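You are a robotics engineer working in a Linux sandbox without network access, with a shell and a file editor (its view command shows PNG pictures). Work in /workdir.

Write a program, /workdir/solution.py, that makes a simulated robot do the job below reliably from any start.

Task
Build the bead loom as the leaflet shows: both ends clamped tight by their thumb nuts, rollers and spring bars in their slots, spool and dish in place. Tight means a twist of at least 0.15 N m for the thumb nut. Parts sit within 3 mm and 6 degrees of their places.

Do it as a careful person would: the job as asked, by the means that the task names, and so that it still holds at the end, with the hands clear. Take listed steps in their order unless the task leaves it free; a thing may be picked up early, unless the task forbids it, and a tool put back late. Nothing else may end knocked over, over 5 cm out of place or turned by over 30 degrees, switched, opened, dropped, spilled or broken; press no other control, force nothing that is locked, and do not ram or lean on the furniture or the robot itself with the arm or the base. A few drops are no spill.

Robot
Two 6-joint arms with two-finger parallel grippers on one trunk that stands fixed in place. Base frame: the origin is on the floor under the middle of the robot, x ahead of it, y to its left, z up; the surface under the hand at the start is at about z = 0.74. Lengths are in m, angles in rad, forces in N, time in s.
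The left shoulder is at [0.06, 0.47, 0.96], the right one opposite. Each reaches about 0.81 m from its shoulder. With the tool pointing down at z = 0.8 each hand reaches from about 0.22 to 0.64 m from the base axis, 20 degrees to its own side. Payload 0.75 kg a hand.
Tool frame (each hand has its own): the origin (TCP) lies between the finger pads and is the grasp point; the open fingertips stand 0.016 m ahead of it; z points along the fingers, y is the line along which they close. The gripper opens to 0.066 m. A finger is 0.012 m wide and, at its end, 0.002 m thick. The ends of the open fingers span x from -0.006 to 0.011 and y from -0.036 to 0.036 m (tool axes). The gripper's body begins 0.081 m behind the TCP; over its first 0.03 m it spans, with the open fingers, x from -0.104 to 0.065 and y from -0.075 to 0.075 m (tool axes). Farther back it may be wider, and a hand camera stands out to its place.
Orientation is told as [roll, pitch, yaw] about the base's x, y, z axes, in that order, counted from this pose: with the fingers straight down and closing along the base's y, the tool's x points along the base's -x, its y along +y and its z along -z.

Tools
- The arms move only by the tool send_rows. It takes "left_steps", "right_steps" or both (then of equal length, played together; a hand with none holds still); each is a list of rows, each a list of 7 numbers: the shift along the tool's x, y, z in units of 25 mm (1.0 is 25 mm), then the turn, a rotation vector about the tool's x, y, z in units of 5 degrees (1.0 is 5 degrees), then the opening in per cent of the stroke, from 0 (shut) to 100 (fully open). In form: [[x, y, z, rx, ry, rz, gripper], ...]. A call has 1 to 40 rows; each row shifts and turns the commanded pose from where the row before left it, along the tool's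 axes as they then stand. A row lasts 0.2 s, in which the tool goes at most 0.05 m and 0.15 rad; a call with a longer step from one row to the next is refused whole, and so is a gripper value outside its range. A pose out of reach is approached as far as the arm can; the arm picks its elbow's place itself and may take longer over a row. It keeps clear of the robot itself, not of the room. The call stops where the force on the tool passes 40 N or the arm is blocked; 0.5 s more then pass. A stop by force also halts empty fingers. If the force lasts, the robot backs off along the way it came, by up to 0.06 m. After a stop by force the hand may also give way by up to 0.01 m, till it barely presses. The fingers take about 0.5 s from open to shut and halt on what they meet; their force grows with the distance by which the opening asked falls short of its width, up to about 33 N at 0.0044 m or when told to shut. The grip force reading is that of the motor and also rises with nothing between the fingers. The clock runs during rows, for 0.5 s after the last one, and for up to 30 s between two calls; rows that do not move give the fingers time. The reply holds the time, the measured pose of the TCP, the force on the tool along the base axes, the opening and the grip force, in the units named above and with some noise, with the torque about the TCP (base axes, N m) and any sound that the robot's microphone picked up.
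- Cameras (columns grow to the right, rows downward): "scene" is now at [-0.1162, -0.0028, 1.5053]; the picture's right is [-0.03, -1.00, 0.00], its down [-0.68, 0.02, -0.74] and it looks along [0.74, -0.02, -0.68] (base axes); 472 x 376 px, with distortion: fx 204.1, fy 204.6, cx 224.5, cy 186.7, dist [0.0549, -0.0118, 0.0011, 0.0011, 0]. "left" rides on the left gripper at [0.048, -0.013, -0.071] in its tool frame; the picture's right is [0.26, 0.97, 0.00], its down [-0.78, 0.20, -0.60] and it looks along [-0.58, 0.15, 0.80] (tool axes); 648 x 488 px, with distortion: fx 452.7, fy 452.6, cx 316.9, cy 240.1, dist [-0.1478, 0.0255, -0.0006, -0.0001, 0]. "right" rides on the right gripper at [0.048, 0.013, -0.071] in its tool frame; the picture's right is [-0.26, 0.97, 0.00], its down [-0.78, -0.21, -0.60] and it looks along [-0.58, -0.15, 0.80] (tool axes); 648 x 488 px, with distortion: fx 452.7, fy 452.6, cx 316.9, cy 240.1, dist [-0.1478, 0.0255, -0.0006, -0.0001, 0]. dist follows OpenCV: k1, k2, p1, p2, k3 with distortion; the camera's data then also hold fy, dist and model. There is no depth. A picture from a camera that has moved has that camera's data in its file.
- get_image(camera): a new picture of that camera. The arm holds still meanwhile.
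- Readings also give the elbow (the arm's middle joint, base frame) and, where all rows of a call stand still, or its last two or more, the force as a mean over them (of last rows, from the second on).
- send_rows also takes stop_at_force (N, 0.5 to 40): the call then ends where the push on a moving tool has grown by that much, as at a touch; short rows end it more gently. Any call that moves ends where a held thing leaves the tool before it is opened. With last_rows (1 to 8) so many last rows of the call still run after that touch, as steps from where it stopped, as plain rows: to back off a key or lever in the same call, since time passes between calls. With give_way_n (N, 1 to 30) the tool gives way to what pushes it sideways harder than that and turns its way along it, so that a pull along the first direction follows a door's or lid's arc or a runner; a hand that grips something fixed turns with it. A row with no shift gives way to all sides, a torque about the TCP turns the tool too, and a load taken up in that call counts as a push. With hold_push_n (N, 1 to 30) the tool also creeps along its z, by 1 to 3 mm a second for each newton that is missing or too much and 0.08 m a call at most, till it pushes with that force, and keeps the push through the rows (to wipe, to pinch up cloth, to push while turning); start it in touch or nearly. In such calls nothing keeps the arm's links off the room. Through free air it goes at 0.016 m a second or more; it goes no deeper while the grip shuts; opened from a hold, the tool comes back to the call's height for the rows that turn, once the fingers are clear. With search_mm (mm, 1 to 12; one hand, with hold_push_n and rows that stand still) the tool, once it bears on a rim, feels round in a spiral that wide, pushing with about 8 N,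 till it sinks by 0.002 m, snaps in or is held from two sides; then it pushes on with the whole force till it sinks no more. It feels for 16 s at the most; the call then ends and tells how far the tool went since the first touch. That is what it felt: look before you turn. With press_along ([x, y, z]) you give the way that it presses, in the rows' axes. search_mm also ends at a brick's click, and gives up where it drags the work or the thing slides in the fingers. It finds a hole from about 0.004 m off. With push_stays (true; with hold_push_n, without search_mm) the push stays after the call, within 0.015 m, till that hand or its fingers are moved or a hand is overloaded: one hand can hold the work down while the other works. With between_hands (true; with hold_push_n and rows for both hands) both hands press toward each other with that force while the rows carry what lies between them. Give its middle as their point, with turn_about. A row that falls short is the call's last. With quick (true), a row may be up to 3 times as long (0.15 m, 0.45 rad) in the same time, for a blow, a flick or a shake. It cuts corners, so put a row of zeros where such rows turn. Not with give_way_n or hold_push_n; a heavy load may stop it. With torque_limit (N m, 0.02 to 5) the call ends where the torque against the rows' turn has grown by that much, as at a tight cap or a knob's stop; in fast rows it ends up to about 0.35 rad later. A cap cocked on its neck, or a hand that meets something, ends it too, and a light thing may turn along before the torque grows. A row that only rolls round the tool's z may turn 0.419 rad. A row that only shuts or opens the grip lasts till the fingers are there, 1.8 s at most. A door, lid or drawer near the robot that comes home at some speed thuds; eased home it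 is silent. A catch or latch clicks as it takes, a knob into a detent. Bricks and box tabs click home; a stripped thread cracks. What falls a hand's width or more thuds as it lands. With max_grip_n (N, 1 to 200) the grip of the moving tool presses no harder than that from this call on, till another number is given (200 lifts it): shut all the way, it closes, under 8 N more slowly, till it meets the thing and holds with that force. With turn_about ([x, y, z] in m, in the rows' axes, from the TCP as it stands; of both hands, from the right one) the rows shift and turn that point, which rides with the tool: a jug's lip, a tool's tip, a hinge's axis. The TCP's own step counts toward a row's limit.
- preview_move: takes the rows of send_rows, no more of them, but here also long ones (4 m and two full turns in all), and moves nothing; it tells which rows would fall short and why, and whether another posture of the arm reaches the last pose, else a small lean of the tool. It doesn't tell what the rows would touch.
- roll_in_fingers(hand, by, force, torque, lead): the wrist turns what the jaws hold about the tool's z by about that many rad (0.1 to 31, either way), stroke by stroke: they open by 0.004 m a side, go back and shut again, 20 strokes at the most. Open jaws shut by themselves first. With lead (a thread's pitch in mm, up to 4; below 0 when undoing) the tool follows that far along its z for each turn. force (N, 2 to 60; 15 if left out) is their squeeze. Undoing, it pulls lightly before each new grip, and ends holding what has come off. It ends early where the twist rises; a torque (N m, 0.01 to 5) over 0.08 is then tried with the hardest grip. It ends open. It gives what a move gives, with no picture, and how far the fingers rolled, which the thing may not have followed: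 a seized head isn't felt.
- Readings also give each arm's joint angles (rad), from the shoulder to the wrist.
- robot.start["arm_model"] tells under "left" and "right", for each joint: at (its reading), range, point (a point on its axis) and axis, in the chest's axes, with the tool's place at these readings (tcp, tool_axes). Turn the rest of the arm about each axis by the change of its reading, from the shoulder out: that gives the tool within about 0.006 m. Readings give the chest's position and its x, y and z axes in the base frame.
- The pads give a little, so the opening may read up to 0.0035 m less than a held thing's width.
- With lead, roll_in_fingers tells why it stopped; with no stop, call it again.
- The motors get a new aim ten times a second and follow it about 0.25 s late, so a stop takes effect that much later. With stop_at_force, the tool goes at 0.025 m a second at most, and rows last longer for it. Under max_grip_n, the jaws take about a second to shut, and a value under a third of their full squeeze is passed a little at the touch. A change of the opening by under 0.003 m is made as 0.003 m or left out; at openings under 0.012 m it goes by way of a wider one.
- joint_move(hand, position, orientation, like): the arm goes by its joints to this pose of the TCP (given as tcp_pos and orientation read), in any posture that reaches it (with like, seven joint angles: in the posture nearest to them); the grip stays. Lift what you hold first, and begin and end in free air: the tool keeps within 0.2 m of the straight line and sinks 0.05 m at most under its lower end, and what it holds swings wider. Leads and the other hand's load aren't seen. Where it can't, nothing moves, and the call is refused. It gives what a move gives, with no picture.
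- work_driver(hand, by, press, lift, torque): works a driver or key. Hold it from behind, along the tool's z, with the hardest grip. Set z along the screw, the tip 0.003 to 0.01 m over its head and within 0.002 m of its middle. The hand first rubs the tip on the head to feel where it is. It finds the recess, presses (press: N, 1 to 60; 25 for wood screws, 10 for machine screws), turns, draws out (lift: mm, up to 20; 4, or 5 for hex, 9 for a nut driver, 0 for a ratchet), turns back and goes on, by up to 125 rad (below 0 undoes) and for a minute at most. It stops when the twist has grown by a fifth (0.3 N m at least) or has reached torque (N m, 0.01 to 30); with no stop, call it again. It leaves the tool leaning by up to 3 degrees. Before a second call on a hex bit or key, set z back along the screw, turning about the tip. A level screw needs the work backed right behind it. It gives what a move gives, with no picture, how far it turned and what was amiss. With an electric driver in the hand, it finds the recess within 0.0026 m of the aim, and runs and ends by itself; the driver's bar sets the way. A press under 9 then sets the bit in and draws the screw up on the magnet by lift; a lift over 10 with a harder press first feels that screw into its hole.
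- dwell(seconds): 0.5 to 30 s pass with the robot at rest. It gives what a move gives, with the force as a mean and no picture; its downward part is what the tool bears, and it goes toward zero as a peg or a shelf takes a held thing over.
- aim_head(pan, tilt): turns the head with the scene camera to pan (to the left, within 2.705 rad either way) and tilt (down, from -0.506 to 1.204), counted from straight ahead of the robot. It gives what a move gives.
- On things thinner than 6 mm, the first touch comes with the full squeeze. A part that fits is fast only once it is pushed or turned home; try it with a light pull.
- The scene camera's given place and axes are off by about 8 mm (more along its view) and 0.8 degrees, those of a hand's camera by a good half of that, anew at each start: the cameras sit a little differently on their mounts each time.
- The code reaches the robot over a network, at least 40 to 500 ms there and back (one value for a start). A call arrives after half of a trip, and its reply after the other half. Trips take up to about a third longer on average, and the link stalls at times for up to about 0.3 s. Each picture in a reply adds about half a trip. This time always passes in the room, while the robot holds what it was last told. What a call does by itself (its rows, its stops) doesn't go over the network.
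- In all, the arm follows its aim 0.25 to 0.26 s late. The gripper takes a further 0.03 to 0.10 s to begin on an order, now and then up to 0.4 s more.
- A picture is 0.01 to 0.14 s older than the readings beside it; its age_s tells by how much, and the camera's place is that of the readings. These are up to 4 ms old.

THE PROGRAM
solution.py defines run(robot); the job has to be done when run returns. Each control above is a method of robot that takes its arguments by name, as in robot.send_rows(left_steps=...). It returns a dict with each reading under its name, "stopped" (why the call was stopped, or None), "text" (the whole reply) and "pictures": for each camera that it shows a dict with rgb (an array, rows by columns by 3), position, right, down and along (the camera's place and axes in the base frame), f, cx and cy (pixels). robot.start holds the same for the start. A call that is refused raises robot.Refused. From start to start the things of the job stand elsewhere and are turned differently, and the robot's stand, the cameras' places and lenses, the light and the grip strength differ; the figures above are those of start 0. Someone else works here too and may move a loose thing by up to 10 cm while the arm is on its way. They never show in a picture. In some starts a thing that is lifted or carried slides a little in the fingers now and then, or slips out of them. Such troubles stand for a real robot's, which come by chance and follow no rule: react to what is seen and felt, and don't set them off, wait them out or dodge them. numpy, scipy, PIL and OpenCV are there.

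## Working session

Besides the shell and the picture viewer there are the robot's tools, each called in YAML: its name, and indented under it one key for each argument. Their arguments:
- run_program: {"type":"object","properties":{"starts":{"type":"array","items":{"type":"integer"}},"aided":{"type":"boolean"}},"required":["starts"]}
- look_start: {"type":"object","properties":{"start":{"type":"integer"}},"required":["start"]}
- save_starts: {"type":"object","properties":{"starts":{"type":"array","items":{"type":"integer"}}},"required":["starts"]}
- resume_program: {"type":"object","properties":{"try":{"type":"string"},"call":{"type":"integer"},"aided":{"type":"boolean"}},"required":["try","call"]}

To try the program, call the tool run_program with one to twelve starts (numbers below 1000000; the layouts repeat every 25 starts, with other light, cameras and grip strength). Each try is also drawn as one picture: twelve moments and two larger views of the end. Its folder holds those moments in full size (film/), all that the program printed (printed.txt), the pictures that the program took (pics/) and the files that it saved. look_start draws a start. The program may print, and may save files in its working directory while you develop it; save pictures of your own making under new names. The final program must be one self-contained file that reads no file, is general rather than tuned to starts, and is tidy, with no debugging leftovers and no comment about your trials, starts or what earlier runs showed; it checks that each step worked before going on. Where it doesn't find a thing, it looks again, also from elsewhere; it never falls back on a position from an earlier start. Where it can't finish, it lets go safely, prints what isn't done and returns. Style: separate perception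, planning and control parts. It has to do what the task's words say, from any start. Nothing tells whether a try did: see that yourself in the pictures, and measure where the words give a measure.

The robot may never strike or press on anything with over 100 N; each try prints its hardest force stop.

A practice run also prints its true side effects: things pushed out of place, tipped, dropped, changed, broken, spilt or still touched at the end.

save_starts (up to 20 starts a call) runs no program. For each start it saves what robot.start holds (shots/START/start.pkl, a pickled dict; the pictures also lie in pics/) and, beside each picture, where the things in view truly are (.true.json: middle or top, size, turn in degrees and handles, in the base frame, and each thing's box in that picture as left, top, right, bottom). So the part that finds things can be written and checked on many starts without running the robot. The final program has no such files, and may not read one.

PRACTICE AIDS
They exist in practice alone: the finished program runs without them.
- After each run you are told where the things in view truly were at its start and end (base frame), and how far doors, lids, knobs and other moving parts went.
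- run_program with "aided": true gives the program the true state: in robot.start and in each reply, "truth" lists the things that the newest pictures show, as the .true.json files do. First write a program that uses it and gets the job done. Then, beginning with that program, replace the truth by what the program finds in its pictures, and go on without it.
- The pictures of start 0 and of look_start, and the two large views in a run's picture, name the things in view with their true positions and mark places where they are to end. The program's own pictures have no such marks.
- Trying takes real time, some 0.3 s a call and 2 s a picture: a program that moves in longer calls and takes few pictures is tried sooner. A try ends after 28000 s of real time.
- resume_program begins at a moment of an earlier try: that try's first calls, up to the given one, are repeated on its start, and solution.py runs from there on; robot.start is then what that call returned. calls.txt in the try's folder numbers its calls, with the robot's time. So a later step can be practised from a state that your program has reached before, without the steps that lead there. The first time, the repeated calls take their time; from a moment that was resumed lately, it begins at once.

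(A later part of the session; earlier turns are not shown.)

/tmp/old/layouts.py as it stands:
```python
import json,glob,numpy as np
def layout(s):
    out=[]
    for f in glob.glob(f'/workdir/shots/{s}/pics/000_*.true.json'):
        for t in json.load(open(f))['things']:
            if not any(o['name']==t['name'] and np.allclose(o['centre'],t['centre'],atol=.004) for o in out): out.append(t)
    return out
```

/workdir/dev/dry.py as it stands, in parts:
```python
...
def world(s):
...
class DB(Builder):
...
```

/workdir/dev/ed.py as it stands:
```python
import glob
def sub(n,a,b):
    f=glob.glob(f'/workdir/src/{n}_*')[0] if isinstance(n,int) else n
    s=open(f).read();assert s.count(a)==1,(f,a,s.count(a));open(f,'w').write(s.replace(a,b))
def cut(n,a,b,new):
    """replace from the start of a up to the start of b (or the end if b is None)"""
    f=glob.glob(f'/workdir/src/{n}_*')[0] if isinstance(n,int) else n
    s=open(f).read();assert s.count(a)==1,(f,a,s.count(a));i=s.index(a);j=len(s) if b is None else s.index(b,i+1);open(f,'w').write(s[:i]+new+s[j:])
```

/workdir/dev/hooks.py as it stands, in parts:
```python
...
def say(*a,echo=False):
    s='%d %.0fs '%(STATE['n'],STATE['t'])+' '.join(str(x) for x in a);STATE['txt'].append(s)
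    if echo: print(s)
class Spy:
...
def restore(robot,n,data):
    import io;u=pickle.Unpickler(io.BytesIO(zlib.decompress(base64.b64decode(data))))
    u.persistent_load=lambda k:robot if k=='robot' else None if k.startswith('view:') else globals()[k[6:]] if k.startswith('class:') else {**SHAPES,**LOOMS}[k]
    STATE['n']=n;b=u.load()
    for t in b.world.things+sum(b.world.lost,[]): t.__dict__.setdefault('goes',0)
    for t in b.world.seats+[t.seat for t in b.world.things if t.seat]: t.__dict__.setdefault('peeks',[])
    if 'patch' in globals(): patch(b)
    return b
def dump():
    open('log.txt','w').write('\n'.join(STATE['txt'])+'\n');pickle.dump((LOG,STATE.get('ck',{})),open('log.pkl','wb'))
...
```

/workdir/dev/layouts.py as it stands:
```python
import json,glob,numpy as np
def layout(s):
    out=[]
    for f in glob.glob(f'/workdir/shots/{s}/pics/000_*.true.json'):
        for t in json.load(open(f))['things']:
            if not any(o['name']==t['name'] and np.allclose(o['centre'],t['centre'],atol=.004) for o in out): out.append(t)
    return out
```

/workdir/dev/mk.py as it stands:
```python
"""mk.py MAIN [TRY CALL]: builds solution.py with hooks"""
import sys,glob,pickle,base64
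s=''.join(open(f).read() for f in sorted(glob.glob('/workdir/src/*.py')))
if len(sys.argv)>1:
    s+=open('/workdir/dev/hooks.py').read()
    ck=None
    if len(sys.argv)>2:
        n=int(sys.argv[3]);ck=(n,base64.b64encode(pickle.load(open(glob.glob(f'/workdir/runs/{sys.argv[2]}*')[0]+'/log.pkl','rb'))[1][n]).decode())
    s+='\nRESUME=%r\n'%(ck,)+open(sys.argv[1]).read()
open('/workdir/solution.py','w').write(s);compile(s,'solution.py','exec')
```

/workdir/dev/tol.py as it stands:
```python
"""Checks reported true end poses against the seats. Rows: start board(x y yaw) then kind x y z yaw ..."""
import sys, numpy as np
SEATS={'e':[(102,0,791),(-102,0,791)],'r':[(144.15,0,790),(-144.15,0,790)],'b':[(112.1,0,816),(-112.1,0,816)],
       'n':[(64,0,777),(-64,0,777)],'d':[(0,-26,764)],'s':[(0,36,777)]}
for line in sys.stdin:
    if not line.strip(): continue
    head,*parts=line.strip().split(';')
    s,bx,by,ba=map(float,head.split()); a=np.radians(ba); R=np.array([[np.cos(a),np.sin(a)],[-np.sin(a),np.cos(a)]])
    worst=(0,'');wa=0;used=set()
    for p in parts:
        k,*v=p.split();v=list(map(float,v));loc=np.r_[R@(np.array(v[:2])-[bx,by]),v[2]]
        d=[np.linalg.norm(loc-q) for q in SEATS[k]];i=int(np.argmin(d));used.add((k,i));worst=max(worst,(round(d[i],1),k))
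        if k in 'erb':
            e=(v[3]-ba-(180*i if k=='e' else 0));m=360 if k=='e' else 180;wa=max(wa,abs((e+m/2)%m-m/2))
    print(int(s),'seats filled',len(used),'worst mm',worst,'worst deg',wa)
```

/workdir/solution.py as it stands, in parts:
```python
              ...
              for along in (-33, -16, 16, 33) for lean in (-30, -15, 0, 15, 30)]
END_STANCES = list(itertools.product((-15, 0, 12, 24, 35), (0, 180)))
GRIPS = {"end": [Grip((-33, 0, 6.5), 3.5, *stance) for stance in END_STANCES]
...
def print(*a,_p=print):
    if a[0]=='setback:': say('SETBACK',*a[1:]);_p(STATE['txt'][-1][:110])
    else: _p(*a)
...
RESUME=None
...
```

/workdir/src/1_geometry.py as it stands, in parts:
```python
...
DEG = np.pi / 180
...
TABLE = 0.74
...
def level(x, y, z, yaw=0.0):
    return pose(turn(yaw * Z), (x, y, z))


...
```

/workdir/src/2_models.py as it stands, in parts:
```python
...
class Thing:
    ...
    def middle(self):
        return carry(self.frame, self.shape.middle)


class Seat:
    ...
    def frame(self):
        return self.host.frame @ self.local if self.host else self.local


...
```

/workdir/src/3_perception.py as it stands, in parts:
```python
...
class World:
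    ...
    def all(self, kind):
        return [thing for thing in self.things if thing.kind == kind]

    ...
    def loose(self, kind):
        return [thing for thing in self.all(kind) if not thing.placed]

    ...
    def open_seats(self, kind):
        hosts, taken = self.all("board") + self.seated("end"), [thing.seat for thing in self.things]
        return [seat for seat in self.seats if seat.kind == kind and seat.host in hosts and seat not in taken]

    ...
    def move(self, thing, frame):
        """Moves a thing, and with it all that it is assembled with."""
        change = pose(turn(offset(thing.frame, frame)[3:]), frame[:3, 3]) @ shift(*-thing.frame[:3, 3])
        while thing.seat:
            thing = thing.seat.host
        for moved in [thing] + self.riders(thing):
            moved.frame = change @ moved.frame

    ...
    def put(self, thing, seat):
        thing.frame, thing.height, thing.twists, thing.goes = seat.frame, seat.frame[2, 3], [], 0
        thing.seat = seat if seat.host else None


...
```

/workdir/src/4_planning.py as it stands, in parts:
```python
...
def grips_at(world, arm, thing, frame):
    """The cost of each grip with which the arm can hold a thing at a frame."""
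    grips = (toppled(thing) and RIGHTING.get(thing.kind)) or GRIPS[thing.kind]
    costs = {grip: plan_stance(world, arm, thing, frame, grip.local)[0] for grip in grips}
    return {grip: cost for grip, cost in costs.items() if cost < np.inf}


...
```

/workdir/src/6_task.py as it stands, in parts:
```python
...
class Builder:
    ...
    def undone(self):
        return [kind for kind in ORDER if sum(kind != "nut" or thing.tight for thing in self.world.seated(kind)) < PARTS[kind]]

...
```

```bash
cd /workdir; cat > dev/m22.py <<'E'
class Enough(BaseException): pass
_adv=Builder.advance
def advance(b):
    if 'end' not in b.undone(): raise Enough
    return _adv(b)
Builder.advance=advance
PATIENCE=4
_run=run
def run(robot):
    robot=Spy(robot)
    b=restore(robot,*RESUME);b.robot=robot
    Builder.__init__=lambda s,r:s.__dict__.update(b.__dict__)
    try: _run(robot);say('finished',echo=True)
    except Enough: say('ends placed',echo=True)
    except Exception: say(traceback.format_exc()[-500:],echo=True)
    dump()
E
python dev/mk.py dev/m22.py 047_start243 224; head -5 dev/lib.py; cd dev; (nohup python dry.py > /tmp/dry_new.txt 2>&1 &); ls /tmp/dry*
```

```text
import sys,pickle,time,json,glob
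sys.path.insert(0,'/workdir/dev')
from mont import montage
for f in sorted(glob.glob('/workdir/src/[1-6]_*.py')): exec(compile(open(f).read(),f,'exec'))
np.set_printoptions(precision=2,suppress=True,linewidth=180)
/tmp/dry_new.txt
/tmp/dry_old.txt
```

resume_program:
  try: "047_start243"
  call: 224

```text
start 243: the program ran to its end; ended at 517 s after 52 calls; force stops 0; side effects: none; picture: runs/048_start243/film.png
truly, at the start (base frame, m): bead loom board middle [0.412, 0.126, 0.763], turned -172.0 degrees; bead loom end middle [0.257, 0.354, 0.771], turned 46.0 degrees; warp roller middle [0.616, 0.412, 0.756], turned -118.0 degrees; spring bar middle [0.598, 0.378, 0.755], turned -118.0 degrees; bead loom end middle [0.355, -0.123, 0.771], turned 76.0 degrees; warp roller middle [0.58, 0.345, 0.756], turned -118.0 degrees; spring bar middle [0.561, 0.311, 0.755], turned -118.0 degrees; bead dish middle [0.715, -0.249, 0.751], turned 120.0 degrees; warp spool middle [0.64, -0.083, 0.757], turned 68.0 degrees; thumb nut middle [0.509, -0.099, 0.747], turned -177.0 degrees; thumb nut middle [0.656, -0.144, 0.747], turned -144.0 degrees; loom peg middle [0.469, -0.738, 0.776], turned -90.0 degrees; loom peg middle [0.469, -0.782, 0.776], turned -90.0 degrees; loom peg middle [0.513, -0.738, 0.776], turned -90.0 degrees; loom peg middle [0.513, -0.782, 0.776], turned -90.0 degrees; loom peg middle [0.557, -0.738, 0.776], turned -90.0 degrees
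truly, at the end (base frame, m): bead loom board middle [0.398, 0.091, 0.763], turned -158.0 degrees; bead loom end middle [0.493, 0.129, 0.792], turned 22.0 degrees; warp roller middle [0.616, 0.412, 0.756], turned -118.0 degrees; spring bar middle [0.598, 0.378, 0.755], turned -118.0 degrees; bead loom end middle [0.303, 0.053, 0.792], turned -157.0 degrees; warp roller middle [0.58, 0.345, 0.756], turned -118.0 degrees; spring bar middle [0.561, 0.311, 0.755], turned -118.0 degrees; bead dish middle [0.715, -0.249, 0.751], turned 120.0 degrees; warp spool middle [0.64, -0.083, 0.757], turned 68.0 degrees; thumb nut middle [0.509, -0.099, 0.747], turned -177.0 degrees; thumb nut middle [0.656, -0.144, 0.747], turned -144.0 degrees; roller rest middle [0.588, 0.361, 0.752], turned -118.0 degrees; bead loom leaflet middle [0.794, 0.139, 0.873], turned -87.0 degrees; loom peg middle [0.469, -0.738, 0.776], turned -90.0 degrees
276 517s ends placed
```

```bash
cd /workdir; grep -v "  go \|  cal" runs/048_start243/log.txt | cut -c1-140 | head -40; wc -l /tmp/dry_new.txt /tmp/dry_old.txt; diff <(cut -d' ' -f1,3- /tmp/dry_old.txt) <(cut -d' ' -f1,3- /tmp/dry_new.txt) | cut -c1-260; cut -d' ' -f2 /tmp/dry_old.txt | tr '\n' ' '; echo; cut -d' ' -f2 /tmp/dry_new.txt | tr '\n' ' '; awk 'length>135' src/*.py
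```

```text
224 0s CHECKPOINT
224 0s CARRY_OUT left end[212.7 228.8 739.8]->end[325. 270. 740.] cost 8.0 lean 0
224 0s TAKE left end[212.7 228.8 739.8] 
226 453s   fit 226 end  m0.89 e0.89 p0.91 s1.00 [-0.14  0.11  0.15 -0.23  0.11 -0.  ]
229 455s   fit 229 end held m0.84 e0.84 p0.92 s0.98 [ 0.26 -0.1   0.29  0.05 -0.03 -0.04]
229 455s   unmoved end True
234 460s   grip 0.0 -> 56.0 33.1 [232.39 256.92 780.48]
234 460s LIFT left end[212.6 228.9 739.9]
235 462s BRING left end[325. 270. 740.]
237 470s   fit 237 end held m0.28 e0.28 p0.83 s0.93 [ 1.01 -0.45  1.21 -0.56  4.12  0.35]
237 470s   fit 237 end held m0.69 e0.69 p0.93 s0.94 [ 7.24 -0.54  4.55 -0.24 13.27  0.36]
239 473s   fit 239 end held m0.68 e0.68 p0.91 s0.94 [-0.09  0.01  0.07 -0.07 -0.26  0.01]
239 473s INSERT left end[325. 270. 740.] 
243 477s RELEASE left end[326.3 268.1 740.1]
245 479s   grip 66.0 -> 66.0 0.0 [302.04 242.61 781.26]
246 481s CHECKPOINT
246 481s CARRY_OUT left end[325. 270. 740.]->end[496.8 128.4 760.7] cost 1.5 lean 0
246 481s TAKE left end[325. 270. 740.] 
248 484s   fit 248 end  m0.91 e0.91 p0.63 s0.96 [ 0.82 -1.34  0.05 -0.26 -0.16 -0.37]
252 487s   fit 252 end held m0.88 e0.88 p0.85 s0.99 [ 0.34  0.08 -0.09  0.2   0.09  0.02]
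252 487s   unmoved end True
259 494s   grip 0.0 -> 57.0 33.3 [325.49 298.37 758.99]
259 494s LIFT left end[325.8 268.7 740.1]
260 496s BRING left end[496.8 128.4 760.7]
262 503s   fit 262 end held m0.78 e0.78 p0.91 s0.70 [ 0.28 -0.31  2.31 -0.1   3.5  -0.16]
262 503s   fit 262 loom0  m0.67 e0.83 p0.99 s0.09 [ 0.31  1.09  0.1  -0.03 -0.01 -0.24]
265 506s   fit 265 end held m0.82 e0.82 p0.89 s0.70 [ 0.03 -0.01 -0.    0.02  0.04 -0.01]
265 506s INSERT left end[497.3 129.  760.1] 
271 511s RELEASE left end[497.5 128.8 760.9]
273 514s   grip 66.0 -> 66.0 0.1 [468.65 118.58 781.23]
274 516s CONFIRM left end[497.3 129.  760.1]
276 517s   fit 276 loom01  m0.81 e0.81 p0.90 s0.46 [-0.58  0.82  0.74 -0.33 -0.18 -0.31]
276 517s   fit 276 end  m0.78 e0.78 p0.94 s0.97 [-0.18 -0.09  0.46 -0.04  0.17 -0.07]
276 517s ends placed
  25 /tmp/dry_new.txt
  25 /tmp/dry_old.txt
  50 total
5s 7s 5s 4s 3s 4s 4s 3s 3s 4s 4s 3s 5s 3s 8s 3s 5s 8s 4s 5s 5s 4s 4s 5s 4s 
6s 9s 5s 4s 3s 5s 4s 4s 4s 5s 5s 4s 7s 3s 9s 3s 6s 10s 5s 6s 6s 5s 5s 5s 5s 
```

```bash
cd /workdir/dev; cat > e_tmp.py <<'E'
from ed import *
sub(4,'''END_STANCES = list(''','''
# An end is taken across its plate or across both walls; where there is no room for that, along one wall.
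END_STANCES = list(''')
E
python e_tmp.py; cd ..; python dev/mk.py; cp solution.py final_049.py; diff final_046.py final_049.py; grep -n "print(\|open(\|import " solution.py; python -c "import solution; print(solution.run)"; wc -l solution.py
```

```text
1190a1191,1192
> 
> # An end is taken across its plate or across both walls; where there is no room for that, along one wall.
1193c1195,1196
<          + [Grip((12, 0, 30), 5, *stance, risk=6) for stance in END_STANCES],
---
>          + [Grip((12, 0, 30), 5, *stance, risk=6) for stance in END_STANCES]
>          + [Grip((26.7, wall, 30), 4, lean, yaw, cost=4, risk=20) for wall in (-25, 25) for lean in (0, 25) for yaw in (-90, 90)],
6:import copy
7:import functools
8:import itertools
10:import cv2
11:import numpy as np
12:from scipy.optimize import least_squares
13:from scipy.spatial import ConvexHull
14:from scipy.spatial.transform import Rotation
2143:            print("setback:", setback)
2158:        print("not done:", ", ".join(builder.undone()) or "the last check")
<function run at 0x7f7cb56ca660>
2160 solution.py
```

run_program:
  starts: [248,249,250,251,252,253,254,255,256,257,258,268]

```text
start 248: the program ran to its end; ended at 1250 s after 630 calls; force stops 0; side effects: none; picture: runs/049_start248/film.png
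truly, at the start (base frame, m): bead loom board middle [0.395, 0.071, 0.763], turned -179.0 degrees; bead loom end middle [0.444, 0.28, 0.771], turned -70.0 degrees; warp roller middle [0.634, 0.425, 0.756], turned -98.0 degrees; spring bar middle [0.629, 0.388, 0.755], turned -98.0 degrees; bead loom end middle [0.372, -0.181, 0.771], turned -89.0 degrees; warp roller middle [0.624, 0.35, 0.756], turned -98.0 degrees; spring bar middle [0.619, 0.312, 0.755], turned -98.0 degrees; bead dish middle [0.671, -0.266, 0.751], turned -104.0 degrees; warp spool middle [0.572, -0.187, 0.757], turned 23.0 degrees; thumb nut middle [0.594, -0.073, 0.747], turned 101.0 degrees; thumb nut middle [0.672, -0.196, 0.747], turned -66.0 degrees; roller rest middle [0.626, 0.368, 0.752], turned -98.0 degrees
truly, at the end (base frame, m): bead loom board middle [0.409, 0.065, 0.763], turned -149.0 degrees; bead loom end middle [0.322, 0.011, 0.791], turned -149.0 degrees; warp roller middle [0.533, 0.139, 0.79], turned -149.0 degrees; spring bar middle [0.314, 0.006, 0.816], turned -149.0 degrees; bead loom end middle [0.496, 0.118, 0.791], turned 31.0 degrees; warp roller middle [0.286, -0.011, 0.79], turned -149.0 degrees; spring bar middle [0.505, 0.123, 0.816], turned -149.0 degrees; bead dish middle [0.396, 0.087, 0.764], turned -43.0 degrees; warp spool middle [0.428, 0.034, 0.777], turned 45.0 degrees; thumb nut middle [0.355, 0.031, 0.777], turned 94.0 degrees; thumb nut middle [0.464, 0.098, 0.777], turned -66.0 degrees; roller rest middle [0.622, 0.37, 0.752], turned -98.0 degrees

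start 249: the program ran to its end; ended at 1257 s after 569 calls; force stops 0; side effects: none; picture: runs/049_start249/film.png
truly, at the start (base frame, m): bead loom board middle [0.453, 0.007, 0.763], turned 19.0 degrees; bead loom end middle [0.343, 0.205, 0.771], turned 106.0 degrees; warp roller middle [0.647, 0.366, 0.756], turned -106.0 degrees; spring bar middle [0.637, 0.329, 0.755], turned -106.0 degrees; bead loom end middle [0.587, -0.332, 0.771], turned -20.0 degrees; warp roller middle [0.626, 0.293, 0.756], turned -106.0 degrees; spring bar middle [0.615, 0.256, 0.755], turned -106.0 degrees; bead dish middle [0.756, -0.258, 0.751], turned 117.0 degrees; warp spool middle [0.654, -0.178, 0.757], turned -95.0 degrees; thumb nut middle [0.562, -0.173, 0.747], turned -116.0 degrees; thumb nut middle [0.501, -0.162, 0.747], turned -9.0 degrees; loom peg middle [0.469, -0.788, 0.776], turned -90.0 degrees; loom peg middle [0.469, -0.832, 0.776], turned -90.0 degrees; loom peg middle [0.513, -0.788, 0.776], turned -90.0 degrees; loom peg middle [0.513, -0.832, 0.776], turned -90.0 degrees; loom peg middle [0.557, -0.788, 0.776], turned -90.0 degrees
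truly, at the end (base frame, m): bead loom board middle [0.409, 0.058, 0.763], turned 37.0 degrees; bead loom end middle [0.491, 0.119, 0.791], turned 37.0 degrees; warp roller middle [0.525, 0.144, 0.79], turned -143.0 degrees; spring bar middle [0.499, 0.125, 0.816], turned -143.0 degrees; bead loom end middle [0.327, -0.002, 0.791], turned -143.0 degrees; warp roller middle [0.294, -0.028, 0.79], turned -143.0 degrees; spring bar middle [0.319, -0.009, 0.816], turned -143.0 degrees; bead dish middle [0.425, 0.038, 0.764], turned -137.0 degrees; warp spool middle [0.388, 0.087, 0.777], turned -47.0 degrees; thumb nut middle [0.46, 0.097, 0.777], turned -151.0 degrees; thumb nut middle [0.358, 0.02, 0.777], turned -14.0 degrees; roller rest middle [0.626, 0.313, 0.752], turned -106.0 degrees
setback: the left arm was stopped: stopped in row 31 (left hand): the held thing left the tool; the commanded pose is now the measured one

start 250: the program ran to its end; ended at 1192 s after 607 calls; force stops 0; side effects: none; picture: runs/049_start250/film.png
truly, at the start (base frame, m): bead loom board middle [0.461, 0.059, 0.763], turned 20.0 degrees; bead loom end middle [0.42, 0.29, 0.771], turned -43.0 degrees; warp roller middle [0.576, 0.346, 0.756], turned -71.0 degrees; spring bar middle [0.588, 0.31, 0.755], turned -71.0 degrees; bead loom end middle [0.45, -0.17, 0.771], turned -40.0 degrees; warp roller middle [0.601, 0.274, 0.756], turned -71.0 degrees; spring bar middle [0.613, 0.239, 0.755], turned -71.0 degrees; bead dish middle [0.614, -0.265, 0.751], turned 75.0 degrees; warp spool middle [0.705, -0.302, 0.757], turned 59.0 degrees; thumb nut middle [0.624, -0.117, 0.747], turned -116.0 degrees; thumb nut middle [0.586, -0.199, 0.747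], turned -154.0 degrees; loom peg middle [0.469, -0.788, 0.776], turned -90.0 degrees; loom peg middle [0.469, -0.832, 0.776], turned -90.0 degrees; loom peg middle [0.513, -0.788, 0.776], turned -90.0 degrees; loom peg middle [0.513, -0.832, 0.776], turned -90.0 degrees; loom peg middle [0.557, -0.788, 0.776], turned -90.0 degrees
truly, at the end (base frame, m): bead loom board middle [0.421, 0.043, 0.763], turned 33.0 degrees; bead loom end middle [0.336, -0.013, 0.791], turned -147.0 degrees; warp roller middle [0.301, -0.036, 0.79], turned -147.0 degrees; spring bar middle [0.328, -0.019, 0.816], turned -147.0 degrees; bead loom end middle [0.507, 0.099, 0.791], turned 33.0 degrees; warp roller middle [0.542, 0.122, 0.79], turned -147.0 degrees; spring bar middle [0.515, 0.104, 0.816], turned 33.0 degrees; bead dish middle [0.436, 0.022, 0.765], turned 114.0 degrees; warp spool middle [0.401, 0.073, 0.777], turned 113.0 degrees; thumb nut middle [0.475, 0.078, 0.777], turned -121.0 degrees; thumb nut middle [0.368, 0.008, 0.777], turned 175.0 degrees; roller rest middle [0.595, 0.292, 0.752], turned -71.0 degrees
setback: the right arm was stopped: stopped in row 5 (right hand): the held thing left the tool; the commanded pose is now the measured one

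start 251: the program ran to its end; ended at 1004 s after 517 calls; force stops 0; side effects: none; picture: runs/049_start251/film.png
truly, at the start (base frame, m): bead loom board middle [0.468, -0.02, 0.763], turned 171.0 degrees; bead loom end middle [0.436, 0.263, 0.771], turned 175.0 degrees; warp roller middle [0.586, 0.295, 0.756], turned -103.0 degrees; spring bar middle [0.577, 0.258, 0.755], turned -103.0 degrees; bead loom end middle [0.35, -0.258, 0.771], turned 52.0 degrees; warp roller middle [0.569, 0.221, 0.756], turned -103.0 degrees; spring bar middle [0.561, 0.184, 0.755], turned -103.0 degrees; bead dish middle [0.52, -0.342, 0.751], turned 7.0 degrees; warp spool middle [0.62, -0.156, 0.757], turned 44.0 degrees; thumb nut middle [0.519, -0.145, 0.747], turned 143.0 degrees; thumb nut middle [0.542, -0.211, 0.747], turned -132.0 degrees; roller rest middle [0.573, 0.239, 0.752], turned -103.0 degrees; bead loom leaflet middle [0.786, -0.062, 0.873], turned -85.0 degrees
truly, at the end (base frame, m): bead loom board middle [0.322, 0.108, 0.763], turned 113.0 degrees; bead loom end middle [0.362, 0.014, 0.791], turned -68.0 degrees; warp roller middle [0.267, 0.241, 0.79], turned -67.0 degrees; spring bar middle [0.279, 0.211, 0.816], turned -67.0 degrees; bead loom end middle [0.283, 0.202, 0.791], turned 113.0 degrees; warp roller middle [0.378, -0.024, 0.79], turned -68.0 degrees; spring bar middle [0.367, 0.005, 0.816], turned -68.0 degrees; bead dish middle [0.347, 0.118, 0.764], turned 90.0 degrees; warp spool middle [0.289, 0.094, 0.777], turned 76.0 degrees; thumb nut middle [0.347, 0.049, 0.777], turned 177.0 degrees; thumb nut middle [0.298, 0.167, 0.777], turned -83.0 degrees; roller rest middle [0.569, 0.241, 0.752], turned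 -102.0 degrees

start 252: the program ran to its end; ended at 1051 s after 581 calls; force stops 0; side effects: none; picture: runs/049_start252/film.png
truly, at the start (base frame, m): bead loom board middle [0.452, 0.047, 0.763], turned -22.0 degrees; bead loom end middle [0.375, 0.254, 0.771], turned -34.0 degrees; warp roller middle [0.603, 0.355, 0.756], turned -93.0 degrees; spring bar middle [0.601, 0.317, 0.755], turned -93.0 degrees; bead loom end middle [0.419, -0.149, 0.771], turned 3.0 degrees; warp roller middle [0.599, 0.279, 0.756], turned -93.0 degrees; spring bar middle [0.597, 0.241, 0.755], turned -93.0 degrees; bead dish middle [0.652, -0.363, 0.751], turned -71.0 degrees; warp spool middle [0.631, -0.155, 0.757], turned -97.0 degrees; thumb nut middle [0.551, -0.117, 0.747], turned -84.0 degrees; thumb nut middle [0.584, -0.278, 0.747], turned -128.0 degrees; roller rest middle [0.6, 0.297, 0.752], turned -93.0 degrees
truly, at the end (base frame, m): bead loom board middle [0.408, 0.046, 0.763], turned 35.0 degrees; bead loom end middle [0.325, -0.013, 0.791], turned -145.0 degrees; warp roller middle [0.527, 0.128, 0.79], turned -145.0 degrees; spring bar middle [0.317, -0.018, 0.816], turned -145.0 degrees; bead loom end middle [0.492, 0.104, 0.791], turned 35.0 degrees; warp roller middle [0.291, -0.037, 0.79], turned -145.0 degrees; spring bar middle [0.5, 0.11, 0.816], turned -145.0 degrees; bead dish middle [0.424, 0.024, 0.764], turned -12.0 degrees; warp spool middle [0.388, 0.075, 0.777], turned -67.0 degrees; thumb nut middle [0.461, 0.082, 0.777], turned -78.0 degrees; thumb nut middle [0.356, 0.009, 0.777], turned -159.0 degrees; roller rest middle [0.596, 0.298, 0.752], turned -93.0 degrees
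setback: the end isn't where it was

start 253: the program ran to its end; ended at 1638 s after 657 calls; force stops 0; side effects: none; picture: runs/049_start253/film.png
truly, at the start (base frame, m): bead loom board middle [0.467, 0.02, 0.763], turned 28.0 degrees; bead loom end middle [0.406, 0.262, 0.771], turned 76.0 degrees; warp roller middle [0.623, 0.341, 0.756], turned -99.0 degrees; spring bar middle [0.618, 0.304, 0.755], turned -99.0 degrees; bead loom end middle [0.364, -0.212, 0.771], turned -53.0 degrees; warp roller middle [0.612, 0.266, 0.756], turned -99.0 degrees; spring bar middle [0.606, 0.229, 0.755], turned -99.0 degrees; bead dish middle [0.737, -0.216, 0.751], turned 179.0 degrees; warp spool middle [0.685, -0.156, 0.757], turned 172.0 degrees; thumb nut middle [0.473, -0.201, 0.747], turned 145.0 degrees; thumb nut middle [0.54, -0.196, 0.747], turned -143.0 degrees; roller rest middle [0.614, 0.284, 0.752], turned -99.0 degrees
truly, at the end (base frame, m): bead loom board middle [0.414, 0.075, 0.763], turned 30.0 degrees; bead loom end middle [0.502, 0.126, 0.791], turned 31.0 degrees; warp roller middle [0.538, 0.147, 0.79], turned -149.0 degrees; spring bar middle [0.317, 0.018, 0.816], turned -150.0 degrees; bead loom end middle [0.326, 0.023, 0.791], turned -150.0 degrees; warp roller middle [0.29, 0.002, 0.79], turned -150.0 degrees; spring bar middle [0.511, 0.13, 0.816], turned -149.0 degrees; bead dish middle [0.427, 0.053, 0.764], turned -91.0 degrees; warp spool middle [0.396, 0.106, 0.777], turned -120.0 degrees; thumb nut middle [0.358, 0.043, 0.777], turned 95.0 degrees; thumb nut middle [0.469, 0.107, 0.777], turned -170.0 degrees; roller rest middle [0.611, 0.287, 0.752], turned -98.0 degrees
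setback: the left arm was stopped: stopped in row 36 (left hand): the held thing left the tool; the commanded pose is now the measured one

start 254: the program ran to its end; ended at 1024 s after 538 calls; force stops 0; side effects: none; picture: runs/049_start254/film.png
truly, at the start (base frame, m): bead loom board middle [0.478, 0.11, 0.763], turned 91.0 degrees; bead loom end middle [0.346, 0.377, 0.771], turned 3.0 degrees; warp roller middle [0.63, 0.406, 0.756], turned -78.0 degrees; spring bar middle [0.638, 0.369, 0.755], turned -78.0 degrees; bead loom end middle [0.415, -0.258, 0.771], turned -20.0 degrees; warp roller middle [0.646, 0.332, 0.756], turned -78.0 degrees; spring bar middle [0.654, 0.295, 0.755], turned -78.0 degrees; bead dish middle [0.649, -0.2, 0.751], turned -82.0 degrees; warp spool middle [0.549, -0.137, 0.757], turned -74.0 degrees; thumb nut middle [0.577, 0.066, 0.747], turned -142.0 degrees; thumb nut middle [0.513, -0.217, 0.747], turned 148.0 degrees; roller rest middle [0.642, 0.35, 0.752], turned -78.0 degrees
truly, at the end (base frame, m): bead loom board middle [0.403, 0.07, 0.763], turned 38.0 degrees; bead loom end middle [0.483, 0.133, 0.792], turned 38.0 degrees; warp roller middle [0.63, 0.406, 0.756], turned -78.0 degrees; bead loom end middle [0.322, 0.008, 0.791], turned -142.0 degrees; warp roller middle [0.646, 0.332, 0.756], turned -78.0 degrees; spring bar middle [0.654, 0.295, 0.755], turned -78.0 degrees; bead dish middle [0.649, -0.2, 0.751], turned -82.0 degrees; warp spool middle [0.549, -0.137, 0.757], turned -74.0 degrees; thumb nut middle [0.577, 0.066, 0.747], turned -142.0 degrees; thumb nut middle [0.352, 0.031, 0.777], turned 130.0 degrees; loom peg middle [0.469, -0.688, 0.776], turned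 -90.0 degrees; roller rest middle [0.642, 0.35, 0.752], turned -78.0 degrees; loom peg middle [0.513, -0.688, 0.776], turned -90.0 degrees; loom peg middle [0.469, -0.732, 0.776], turned -90.0 degrees
setback: the left arm was stopped: stopped in row 1 (left hand): the held thing left the tool; the commanded pose is now the measured one
setback: the left arm was stopped: stopped in row 1 (left hand): the held thing left the tool; the commanded pose is now the measured one
setback: the end isn't where it was
setback: the left arm was stopped: stopped in row 2 (left hand): the held thing left the tool; the commanded pose is now the measured one
setback: the nut or its place is out of reach
setback: the nut or its place is out of reach
setback: the nut or its place is out of reach
setback: the nut or its place is out of reach
setback: the nut or its place is out of reach
setback: the nut or its place is out of reach
setback: the nut or its place is out of reach
setback: the nut or its place is out of reach
setback: the nut or its place is out of reach
setback: the nut or its place is out of reach
setback: the nut or its place is out of reach
not done: nut, roller, bar, spool, dish

start 255: the program ran to its end; ended at 1284 s after 611 calls; force stops 0; side effects: none; picture: runs/049_start255/film.png
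truly, at the start (base frame, m): bead loom board middle [0.509, 0.035, 0.763], turned 165.0 degrees; bead loom end middle [0.379, 0.308, 0.771], turned 148.0 degrees; warp roller middle [0.567, 0.356, 0.756], turned -113.0 degrees; spring bar middle [0.552, 0.321, 0.755], turned -113.0 degrees; bead loom end middle [0.371, -0.3, 0.771], turned -22.0 degrees; warp roller middle [0.537, 0.286, 0.756], turned -113.0 degrees; spring bar middle [0.522, 0.252, 0.755], turned -113.0 degrees; bead dish middle [0.577, -0.253, 0.751], turned 6.0 degrees; warp spool middle [0.55, -0.123, 0.757], turned 15.0 degrees; thumb nut middle [0.494, -0.24, 0.747], turned -105.0 degrees; thumb nut middle [0.435, -0.163, 0.747], turned 163.0 degrees; roller rest middle [0.544, 0.303, 0.752], turned -113.0 degrees
truly, at the end (base frame, m): bead loom board middle [0.397, 0.076, 0.763], turned -142.0 degrees; bead loom end middle [0.315, 0.014, 0.791], turned -142.0 degrees; warp roller middle [0.511, 0.162, 0.79], turned -143.0 degrees; spring bar middle [0.308, 0.008, 0.816], turned -142.0 degrees; bead loom end middle [0.477, 0.138, 0.791], turned 37.0 degrees; warp roller middle [0.283, -0.013, 0.79], turned -142.0 degrees; spring bar middle [0.485, 0.143, 0.816], turned -143.0 degrees; bead dish middle [0.381, 0.097, 0.764], turned -17.0 degrees; warp spool middle [0.419, 0.048, 0.777], turned 31.0 degrees; thumb nut middle [0.346, 0.037, 0.777], turned -117.0 degrees; thumb nut middle [0.447, 0.115, 0.777], turned 37.0 degrees; roller rest middle [0.541, 0.307, 0.752], turned -113.0 degrees
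setback: the dish isn't where it was

start 256: the program ran to its end; ended at 1404 s after 633 calls; force stops 0; side effects: none; picture: runs/049_start256/film.png
truly, at the start (base frame, m): bead loom board middle [0.454, 0.058, 0.763], turned -22.0 degrees; bead loom end middle [0.472, 0.302, 0.771], turned -61.0 degrees; warp roller middle [0.637, 0.374, 0.756], turned -104.0 degrees; spring bar middle [0.628, 0.337, 0.755], turned -104.0 degrees; bead loom end middle [0.355, -0.239, 0.771], turned 12.0 degrees; warp roller middle [0.619, 0.3, 0.756], turned -104.0 degrees; spring bar middle [0.61, 0.263, 0.755], turned -104.0 degrees; bead dish middle [0.577, -0.319, 0.751], turned 16.0 degrees; warp spool middle [0.579, -0.111, 0.757], turned 101.0 degrees; thumb nut middle [0.495, -0.179, 0.747], turned 77.0 degrees; thumb nut middle [0.551, -0.202, 0.747], turned -124.0 degrees
truly, at the end (base frame, m): bead loom board middle [0.402, 0.062, 0.763], turned 36.0 degrees; bead loom end middle [0.319, 0.002, 0.791], turned -144.0 degrees; warp roller middle [0.286, -0.023, 0.79], turned -144.0 degrees; spring bar middle [0.311, -0.004, 0.816], turned -144.0 degrees; bead loom end middle [0.485, 0.122, 0.791], turned 35.0 degrees; warp roller middle [0.52, 0.146, 0.79], turned -145.0 degrees; spring bar middle [0.493, 0.127, 0.816], turned -145.0 degrees; bead dish middle [0.418, 0.041, 0.764], turned 70.0 degrees; warp spool middle [0.381, 0.091, 0.777], turned 127.0 degrees; thumb nut middle [0.35, 0.024, 0.777], turned 73.0 degrees; thumb nut middle [0.454, 0.099, 0.777], turned -55.0 degrees; roller rest middle [0.621, 0.313, 0.752], turned -103.0 degrees

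start 257: the program ran to its end; ended at 1251 s after 636 calls; force stops 0; side effects: none; picture: runs/049_start257/film.png
truly, at the start (base frame, m): bead loom board middle [0.444, 0.067, 0.763], turned -21.0 degrees; bead loom end middle [0.452, 0.323, 0.771], turned -60.0 degrees; warp roller middle [0.61, 0.343, 0.756], turned -90.0 degrees; spring bar middle [0.61, 0.305, 0.755], turned -90.0 degrees; bead loom end middle [0.405, -0.13, 0.771], turned -52.0 degrees; warp roller middle [0.61, 0.267, 0.756], turned -90.0 degrees; spring bar middle [0.61, 0.229, 0.755], turned -90.0 degrees; bead dish middle [0.606, -0.294, 0.751], turned -108.0 degrees; warp spool middle [0.567, -0.179, 0.757], turned 56.0 degrees; thumb nut middle [0.498, -0.163, 0.747], turned 46.0 degrees; thumb nut middle [0.478, -0.315, 0.747], turned 145.0 degrees; roller rest middle [0.61, 0.285, 0.752], turned -90.0 degrees; bead loom leaflet middle [0.777, 0.002, 0.873], turned -85.0 degrees
truly, at the end (base frame, m): bead loom board middle [0.4, 0.049, 0.763], turned 35.0 degrees; bead loom end middle [0.316, -0.01, 0.791], turned -145.0 degrees; warp roller middle [0.282, -0.034, 0.79], turned -145.0 degrees; spring bar middle [0.308, -0.016, 0.816], turned -145.0 degrees; bead loom end middle [0.483, 0.108, 0.791], turned 35.0 degrees; warp roller middle [0.518, 0.131, 0.79], turned -145.0 degrees; spring bar middle [0.492, 0.113, 0.816], turned -145.0 degrees; bead dish middle [0.415, 0.028, 0.764], turned -63.0 degrees; warp spool middle [0.379, 0.078, 0.777], turned 91.0 degrees; thumb nut middle [0.347, 0.012, 0.777], turned -12.0 degrees; thumb nut middle [0.452, 0.086, 0.777], turned 28.0 degrees; roller rest middle [0.612, 0.286, 0.752], turned -91.0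 degrees

start 258: the program ran to its end; ended at 1102 s after 530 calls; force stops 0; side effects: none; picture: runs/049_start258/film.png
truly, at the start (base frame, m): bead loom board middle [0.403, 0.105, 0.763], turned 73.0 degrees; bead loom end middle [0.408, 0.407, 0.771], turned 113.0 degrees; warp roller middle [0.593, 0.327, 0.756], turned -90.0 degrees; spring bar middle [0.593, 0.289, 0.755], turned -90.0 degrees; bead loom end middle [0.464, -0.193, 0.771], turned 3.0 degrees; warp roller middle [0.593, 0.251, 0.756], turned -90.0 degrees; spring bar middle [0.593, 0.213, 0.755], turned -90.0 degrees; bead dish middle [0.697, -0.159, 0.751], turned 153.0 degrees; warp spool middle [0.583, 0.024, 0.757], turned 125.0 degrees; thumb nut middle [0.614, -0.149, 0.747], turned 106.0 degrees; thumb nut middle [0.573, -0.261, 0.747], turned 22.0 degrees; loom peg middle [0.469, -0.688, 0.776], turned -90.0 degrees; loom peg middle [0.469, -0.732, 0.776], turned -90.0 degrees; loom peg middle [0.513, -0.688, 0.776], turned -90.0 degrees; loom peg middle [0.513, -0.732, 0.776], turned -90.0 degrees; loom peg middle [0.557, -0.688, 0.776], turned -90.0 degrees
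truly, at the end (base frame, m): bead loom board middle [0.394, 0.093, 0.763], turned 68.0 degrees; bead loom end middle [0.432, 0.187, 0.791], turned 67.0 degrees; warp roller middle [0.449, 0.226, 0.79], turned -113.0 degrees; spring bar middle [0.436, 0.196, 0.816], turned -113.0 degrees; bead loom end middle [0.354, -0.001, 0.791], turned -112.0 degrees; warp roller middle [0.339, -0.04, 0.79], turned -112.0 degrees; spring bar middle [0.351, -0.011, 0.816], turned -112.0 degrees; bead dish middle [0.418, 0.083, 0.764], turned -149.0 degrees; warp spool middle [0.36, 0.106, 0.777], turned -8.0 degrees; thumb nut middle [0.369, 0.034, 0.777], turned 63.0 degrees; thumb nut middle [0.418, 0.152, 0.777], turned 20.0 degrees; roller rest middle [0.593, 0.272, 0.752], turned -90.0 degrees; loom peg middle [0.469, -0.688, 0.776], turned -90.0 degrees; loom peg middle [0.513, -0.688, 0.776], turned -90.0 degrees; loom peg middle [0.469, -0.732, 0.776], turned -90.0 degrees; loom peg middle [0.557, -0.688, 0.776], turned -90.0 degrees
setback: the right arm was stopped: stopped in row 4 (right hand): the held thing left the tool; the commanded pose is now the measured one
setback: the right arm was stopped: stopped in row 9 (right hand): the held thing left the tool; the commanded pose is now the measured one

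start 268: the program ran to its end; ended at 2010 s after 882 calls; force stops 0; side effects: none; picture: runs/049_start268/film.png
truly, at the start (base frame, m): bead loom board middle [0.412, 0.126, 0.763], turned -172.0 degrees; bead loom end middle [0.257, 0.354, 0.771], turned 46.0 degrees; warp roller middle [0.616, 0.411, 0.756], turned -118.0 degrees; spring bar middle [0.598, 0.378, 0.755], turned -118.0 degrees; bead loom end middle [0.355, -0.123, 0.771], turned 76.0 degrees; warp roller middle [0.58, 0.345, 0.756], turned -118.0 degrees; spring bar middle [0.562, 0.311, 0.755], turned -118.0 degrees; bead dish middle [0.715, -0.249, 0.751], turned 120.0 degrees; warp spool middle [0.64, -0.083, 0.757], turned 68.0 degrees; thumb nut middle [0.509, -0.099, 0.747], turned -177.0 degrees; thumb nut middle [0.656, -0.144, 0.747], turned -144.0 degrees
truly, at the end (base frame, m): bead loom board middle [0.416, 0.07, 0.763], turned -144.0 degrees; bead loom end middle [0.334, 0.01, 0.791], turned -145.0 degrees; warp roller middle [0.3, -0.014, 0.79], turned -145.0 degrees; spring bar middle [0.508, 0.134, 0.816], turned -144.0 degrees; bead loom end middle [0.5, 0.129, 0.791], turned 36.0 degrees; warp roller middle [0.534, 0.154, 0.79], turned -144.0 degrees; spring bar middle [0.326, 0.004, 0.816], turned -144.0 degrees; bead dish middle [0.401, 0.092, 0.764], turned -164.0 degrees; warp spool middle [0.437, 0.041, 0.777], turned 113.0 degrees; thumb nut middle [0.364, 0.033, 0.777], turned 159.0 degrees; thumb nut middle [0.468, 0.107, 0.777], turned -149.0 degrees; roller rest middle [0.582, 0.36, 0.752], turned -119.0 degrees
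setback: no room to grip the end
setback: the left arm was stopped: stopped in row 32 (left hand): the held thing left the tool; the commanded pose is now the measured one
setback: the loom isn't seen round the fingers
```

```bash
cd /workdir; cmp solution.py final_049.py && echo same; python dev/tol.py <<'E'
248 409 65 -149; e 322 11 791 -149; r 533 139 790 -149; b 314 6 816 -149; e 496 118 791 31; r 286 -11 790 -149; b 505 123 816 -149; d 396 87 764; s 428 34 777; n 355 31 777; n 464 98 777
249 409 58 37; e 491 119 791 37; r 525 144 790 -143; b 499 125 816 -143; e 327 -2 791 -143; r 294 -28 790 -143; b 319 -9 816 -143; d 425 38 764; s 388 87 777; n 460 97 777; n 358 20 777
250 421 43 33; e 336 -13 791 -147; r 301 -36 790 -147; b 328 -19 816 -147; e 507 99 791 33; r 542 122 790 -147; b 515 104 816 33; d 436 22 765; s 401 73 777; n 475 78 777; n 368 8 777
251 322 108 113; e 362 14 791 -68; r 267 241 790 -67; b 279 211 816 -67; e 283 202 791 113; r 378 -24 790 -68; b 367 5 816 -68; d 347 118 764; s 289 94 777; n 347 49 777; n 298 167 777
252 408 46 35; e 325 -13 791 -145; r 527 128 790 -145; b 317 -18 816 -145; e 492 104 791 35; r 291 -37 790 -145; b 500 110 816 -145; d 424 24 764; s 388 75 777; n 461 82 777; n 356 9 777
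253 414 75 30; e 502 126 791 31; r 538 147 790 -149; b 317 18 816 -150; e 326 23 791 -150; r 290 2 790 -150; b 511 130 816 -149; d 427 53 764; s 396 106 777; n 358 43 777; n 469 107 777
255 397 76 -142; e 315 14 791 -142; r 511 162 790 -143; b 308 8 816 -142; e 477 138 791 37; r 283 -13 790 -142; b 485 143 816 -143; d 381 97 764; s 419 48 777; n 346 37 777; n 447 115 777
256 402 62 36; e 319 2 791 -144; r 286 -23 790 -144; b 311 -4 816 -144; e 485 122 791 35; r 520 146 790 -145; b 493 127 816 -145; d 418 41 764; s 381 91 777; n 350 24 777; n 454 99 777
257 400 49 35; e 316 -10 791 -145; r 282 -34 790 -145; b 308 -16 816 -145; e 483 108 791 35; r 518 131 790 -145; b 492 113 816 -145; d 415 28 764; s 379 78 777; n 347 12 777; n 452 86 777
258 394 93 68; e 432 187 791 67; r 449 226 790 -113; b 436 196 816 -113; e 354 -1 791 -112; r 339 -40 790 -112; b 351 -11 816 -112; d 418 83 764; s 360 106 777; n 369 34 777; n 418 152 777
268 416 70 -144; e 334 10 791 -145; r 300 -14 790 -145; b 508 134 816 -144; e 500 129 791 36; r 534 154 790 -144; b 326 4 816 -144; d 401 92 764; s 437 41 777; n 364 33 777; n 468 107 777
E
cd runs/049_start254; tail -75 calls.txt | tr '\n' ';' | cut -c1-1800; echo; ls pics/*.png | tail -20 | tr '\n' ' '; python - <<'E'
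import cv2,numpy as np,glob
fs=sorted(glob.glob('pics/*.png'),key=lambda f:int(f.split('/')[1].split('_')[0]))[-12:]
ims=[cv2.resize(cv2.imread(f),(421,317)) for f in fs]
for im,f in zip(ims,fs): cv2.putText(im,f[5:-4],(5,25),0,.8,(0,0,255),2)
cv2.imwrite('/tmp/m.png',np.vstack([np.hstack(ims[i:i+4]) for i in range(0,12,4)]))
E
```

```text
same
248 seats filled 10 worst mm (np.float64(1.8), 'r') worst deg 0
249 seats filled 10 worst mm (np.float64(1.5), 'e') worst deg 0
250 seats filled 10 worst mm (np.float64(1.5), 'd') worst deg 0
251 seats filled 10 worst mm (np.float64(1.4), 'r') worst deg 1.0
252 seats filled 10 worst mm (np.float64(1.3), 'd') worst deg 0
253 seats filled 10 worst mm (np.float64(1.2), 'r') worst deg 1.0
255 seats filled 10 worst mm (np.float64(2.8), 'r') worst deg 1.0
256 seats filled 10 worst mm (np.float64(1.6), 'r') worst deg 1.0
257 seats filled 10 worst mm (np.float64(0.7), 'r') worst deg 0
258 seats filled 10 worst mm (np.float64(1.9), 'e') worst deg 1.0
268 seats filled 10 worst mm (np.float64(2.3), 'b') worst deg 1.0
464 953.1 s send_rows;465 954.3 s send_rows;466 956.1 s send_rows;467 957.8 s send_rows;468 957.9 s get_image;469 959.5 s send_rows;470 959.6 s get_image;471 962.0 s send_rows;472 962.1 s get_image;473 963.7 s send_rows;474 964.7 s send_rows;475 965.5 s send_rows;476 966.5 s send_rows;477 967.6 s send_rows;478 968.6 s send_rows;479 969.4 s send_rows;480 970.9 s send_rows;481 972.1 s send_rows;482 973.1 s send_rows;483 974.1 s send_rows;484 974.9 s send_rows;485 975.8 s send_rows;486 976.8 s send_rows;487 977.8 s send_rows;488 979.4 s send_rows;489 980.9 s send_rows;490 981.0 s get_image;491 982.8 s send_rows;492 982.9 s get_image;493 984.2 s send_rows;494 985.0 s send_rows;495 985.8 s send_rows;496 986.6 s joint_move;497 987.6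 s send_rows;498 988.4 s send_rows;499 989.2 s send_rows;500 990.0 s joint_move;501 991.0 s send_rows;502 991.8 s send_rows;503 992.6 s send_rows;504 993.4 s joint_move;505 994.4 s send_rows;506 995.2 s send_rows;507 996.0 s send_rows;508 996.8 s joint_move;509 997.8 s send_rows;510 998.6 s send_rows;511 999.4 s send_rows;512 1000.2 s joint_move;513 1001.2 s send_rows;514 1002.0 s send_rows;515 1002.8 s send_rows;516 1003.6 s joint_move;517 1004.6 s send_rows;518 1005.4 s send_rows;519 1006.2 s send_rows;520 1007.0 s joint_move;521 1008.0 s send_rows;522 1008.8 s send_rows;523 1009.6 s send_rows;524 1010.4 s joint_move;525 1011.4 s send_rows;526 1012.2 s send_rows;527 1013.0 s send_rows;528 1013.8 s joint_move;529 1014.8 s send_rows;530 1015.5 s send_rows;531 1016.4 s send_rows;532 1017.2 s joint_move;533 1018.1 s send_rows;534 1019.0 s send_rows;535 1019.8 s send_rows;536 1020.6 s joint_move;537 1021.4 s send_rows;538 1024.4 s send_rows;

pics/422_left.png pics/428_left.png pics/431_left.png pics/435_left.png pics/438_left.png pics/441_left.png pics/444_left.png pics/451_left.png pics/454_right.png pics/473_right.png pics/475_right.png pics/477_right.png pics/497_right.png pics/499_right.png pics/501_right.png pics/521_right.png pics/523_right.png pics/525_right.png pics/544_right.png pics/546_right.png 
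```

View /workdir/runs/049_start254/film.png

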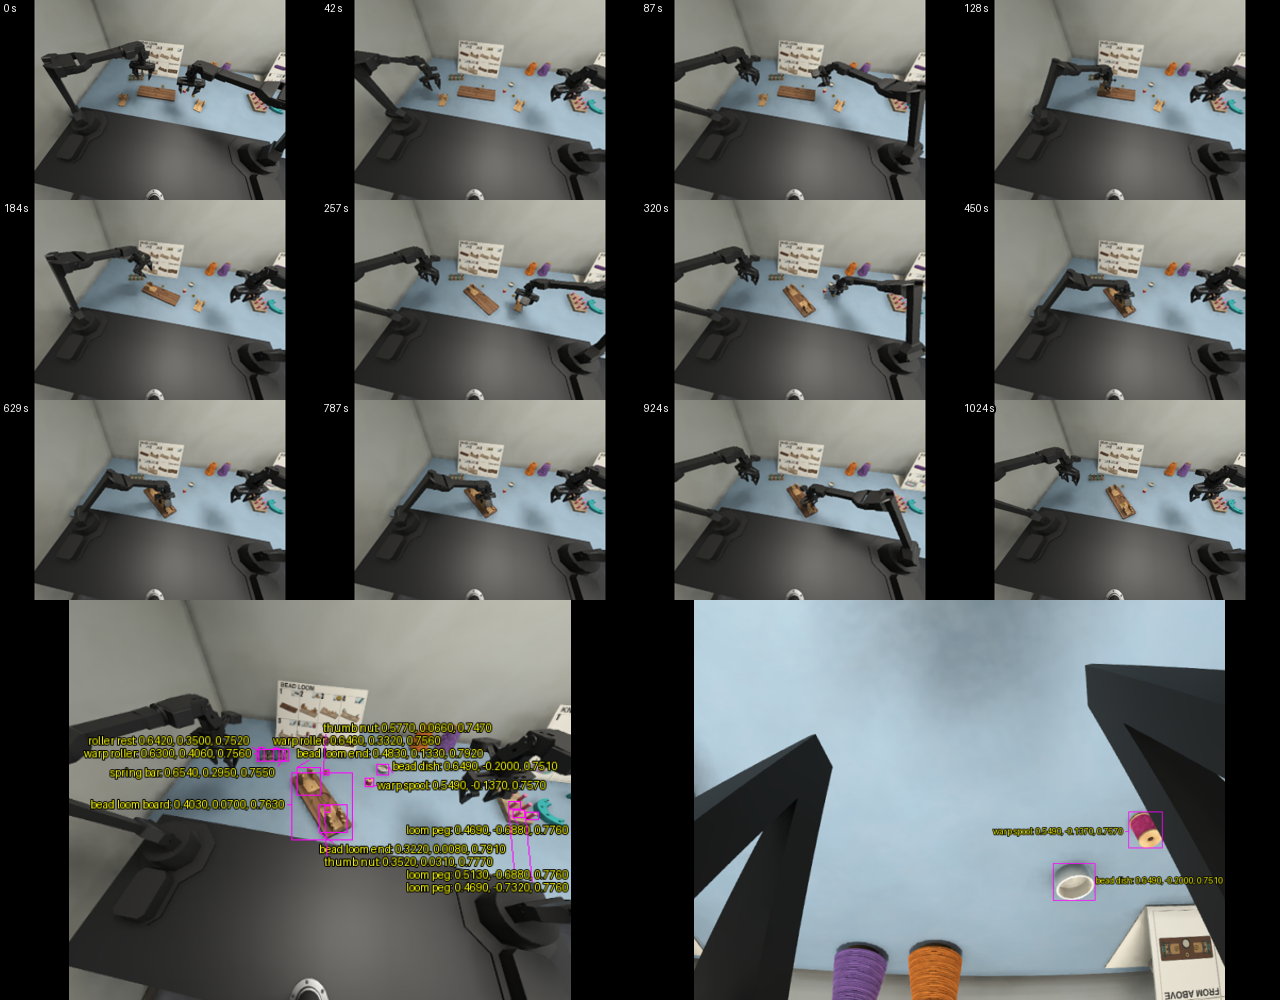

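```bash
cd /workdir; cp -r src src_bak_049; cd dev; cat > dry_254.py <<'E'
from dry import *
def case(x,y,yaw):
    W=world(4);W.move(W.board,level(x,y,TABLE,yaw*DEG))
    for e in W.all('end'): W.put(e,W.open_seats('end')[0])
    n=min(W.all('nut'),key=lambda n:n.middle[1]);W.put(n,min(W.open_seats('nut'),key=lambda s:s.frame[0,3]));n.twists=[1]*12
    return W
for c in eval(sys.argv[1]):
    W=case(*c);b=DB(W);t0=time.time();n=W.loose('nut')[0]
    print(c,[len(grips_at(W,a,n,n.frame)) for a in b.arms],end=' ')
    try:
        for i in range(7):
            if 'nut' not in b.undone(): break
            b.advance()
    except Setback as e: b.out.append('!!! %s'%e)
    print('%.0fs'%(time.time()-t0),' '.join(b.out),flush=True)
E
timeout 60 python dry_254.py "[(.403,.07,38),(.424,.07,49)]" & timeout 60 python dry_254.py "[(.41,.07,36),(.42,.06,38),(.40,.08,40)]"; wait
```

```text
(0.403, 0.07, 38) [0, 0] 0s !!! the nut or its place is out of reach
(0.424, 0.07, 49) [2, 0] 0s Lnu1.4/28 Tl
(0.41, 0.07, 36) [0, 0] 1s [r 0.41 0.07 d0.00 7] Lnu2.6/20 Tl
(0.42, 0.06, 38) [0, 0] 1s [r 0.42 0.08 d0.02 7] Lnu1.6/28 Tl
(0.4, 0.08, 40) [2, 0] 0s Lnu1.3/28 Tl
```

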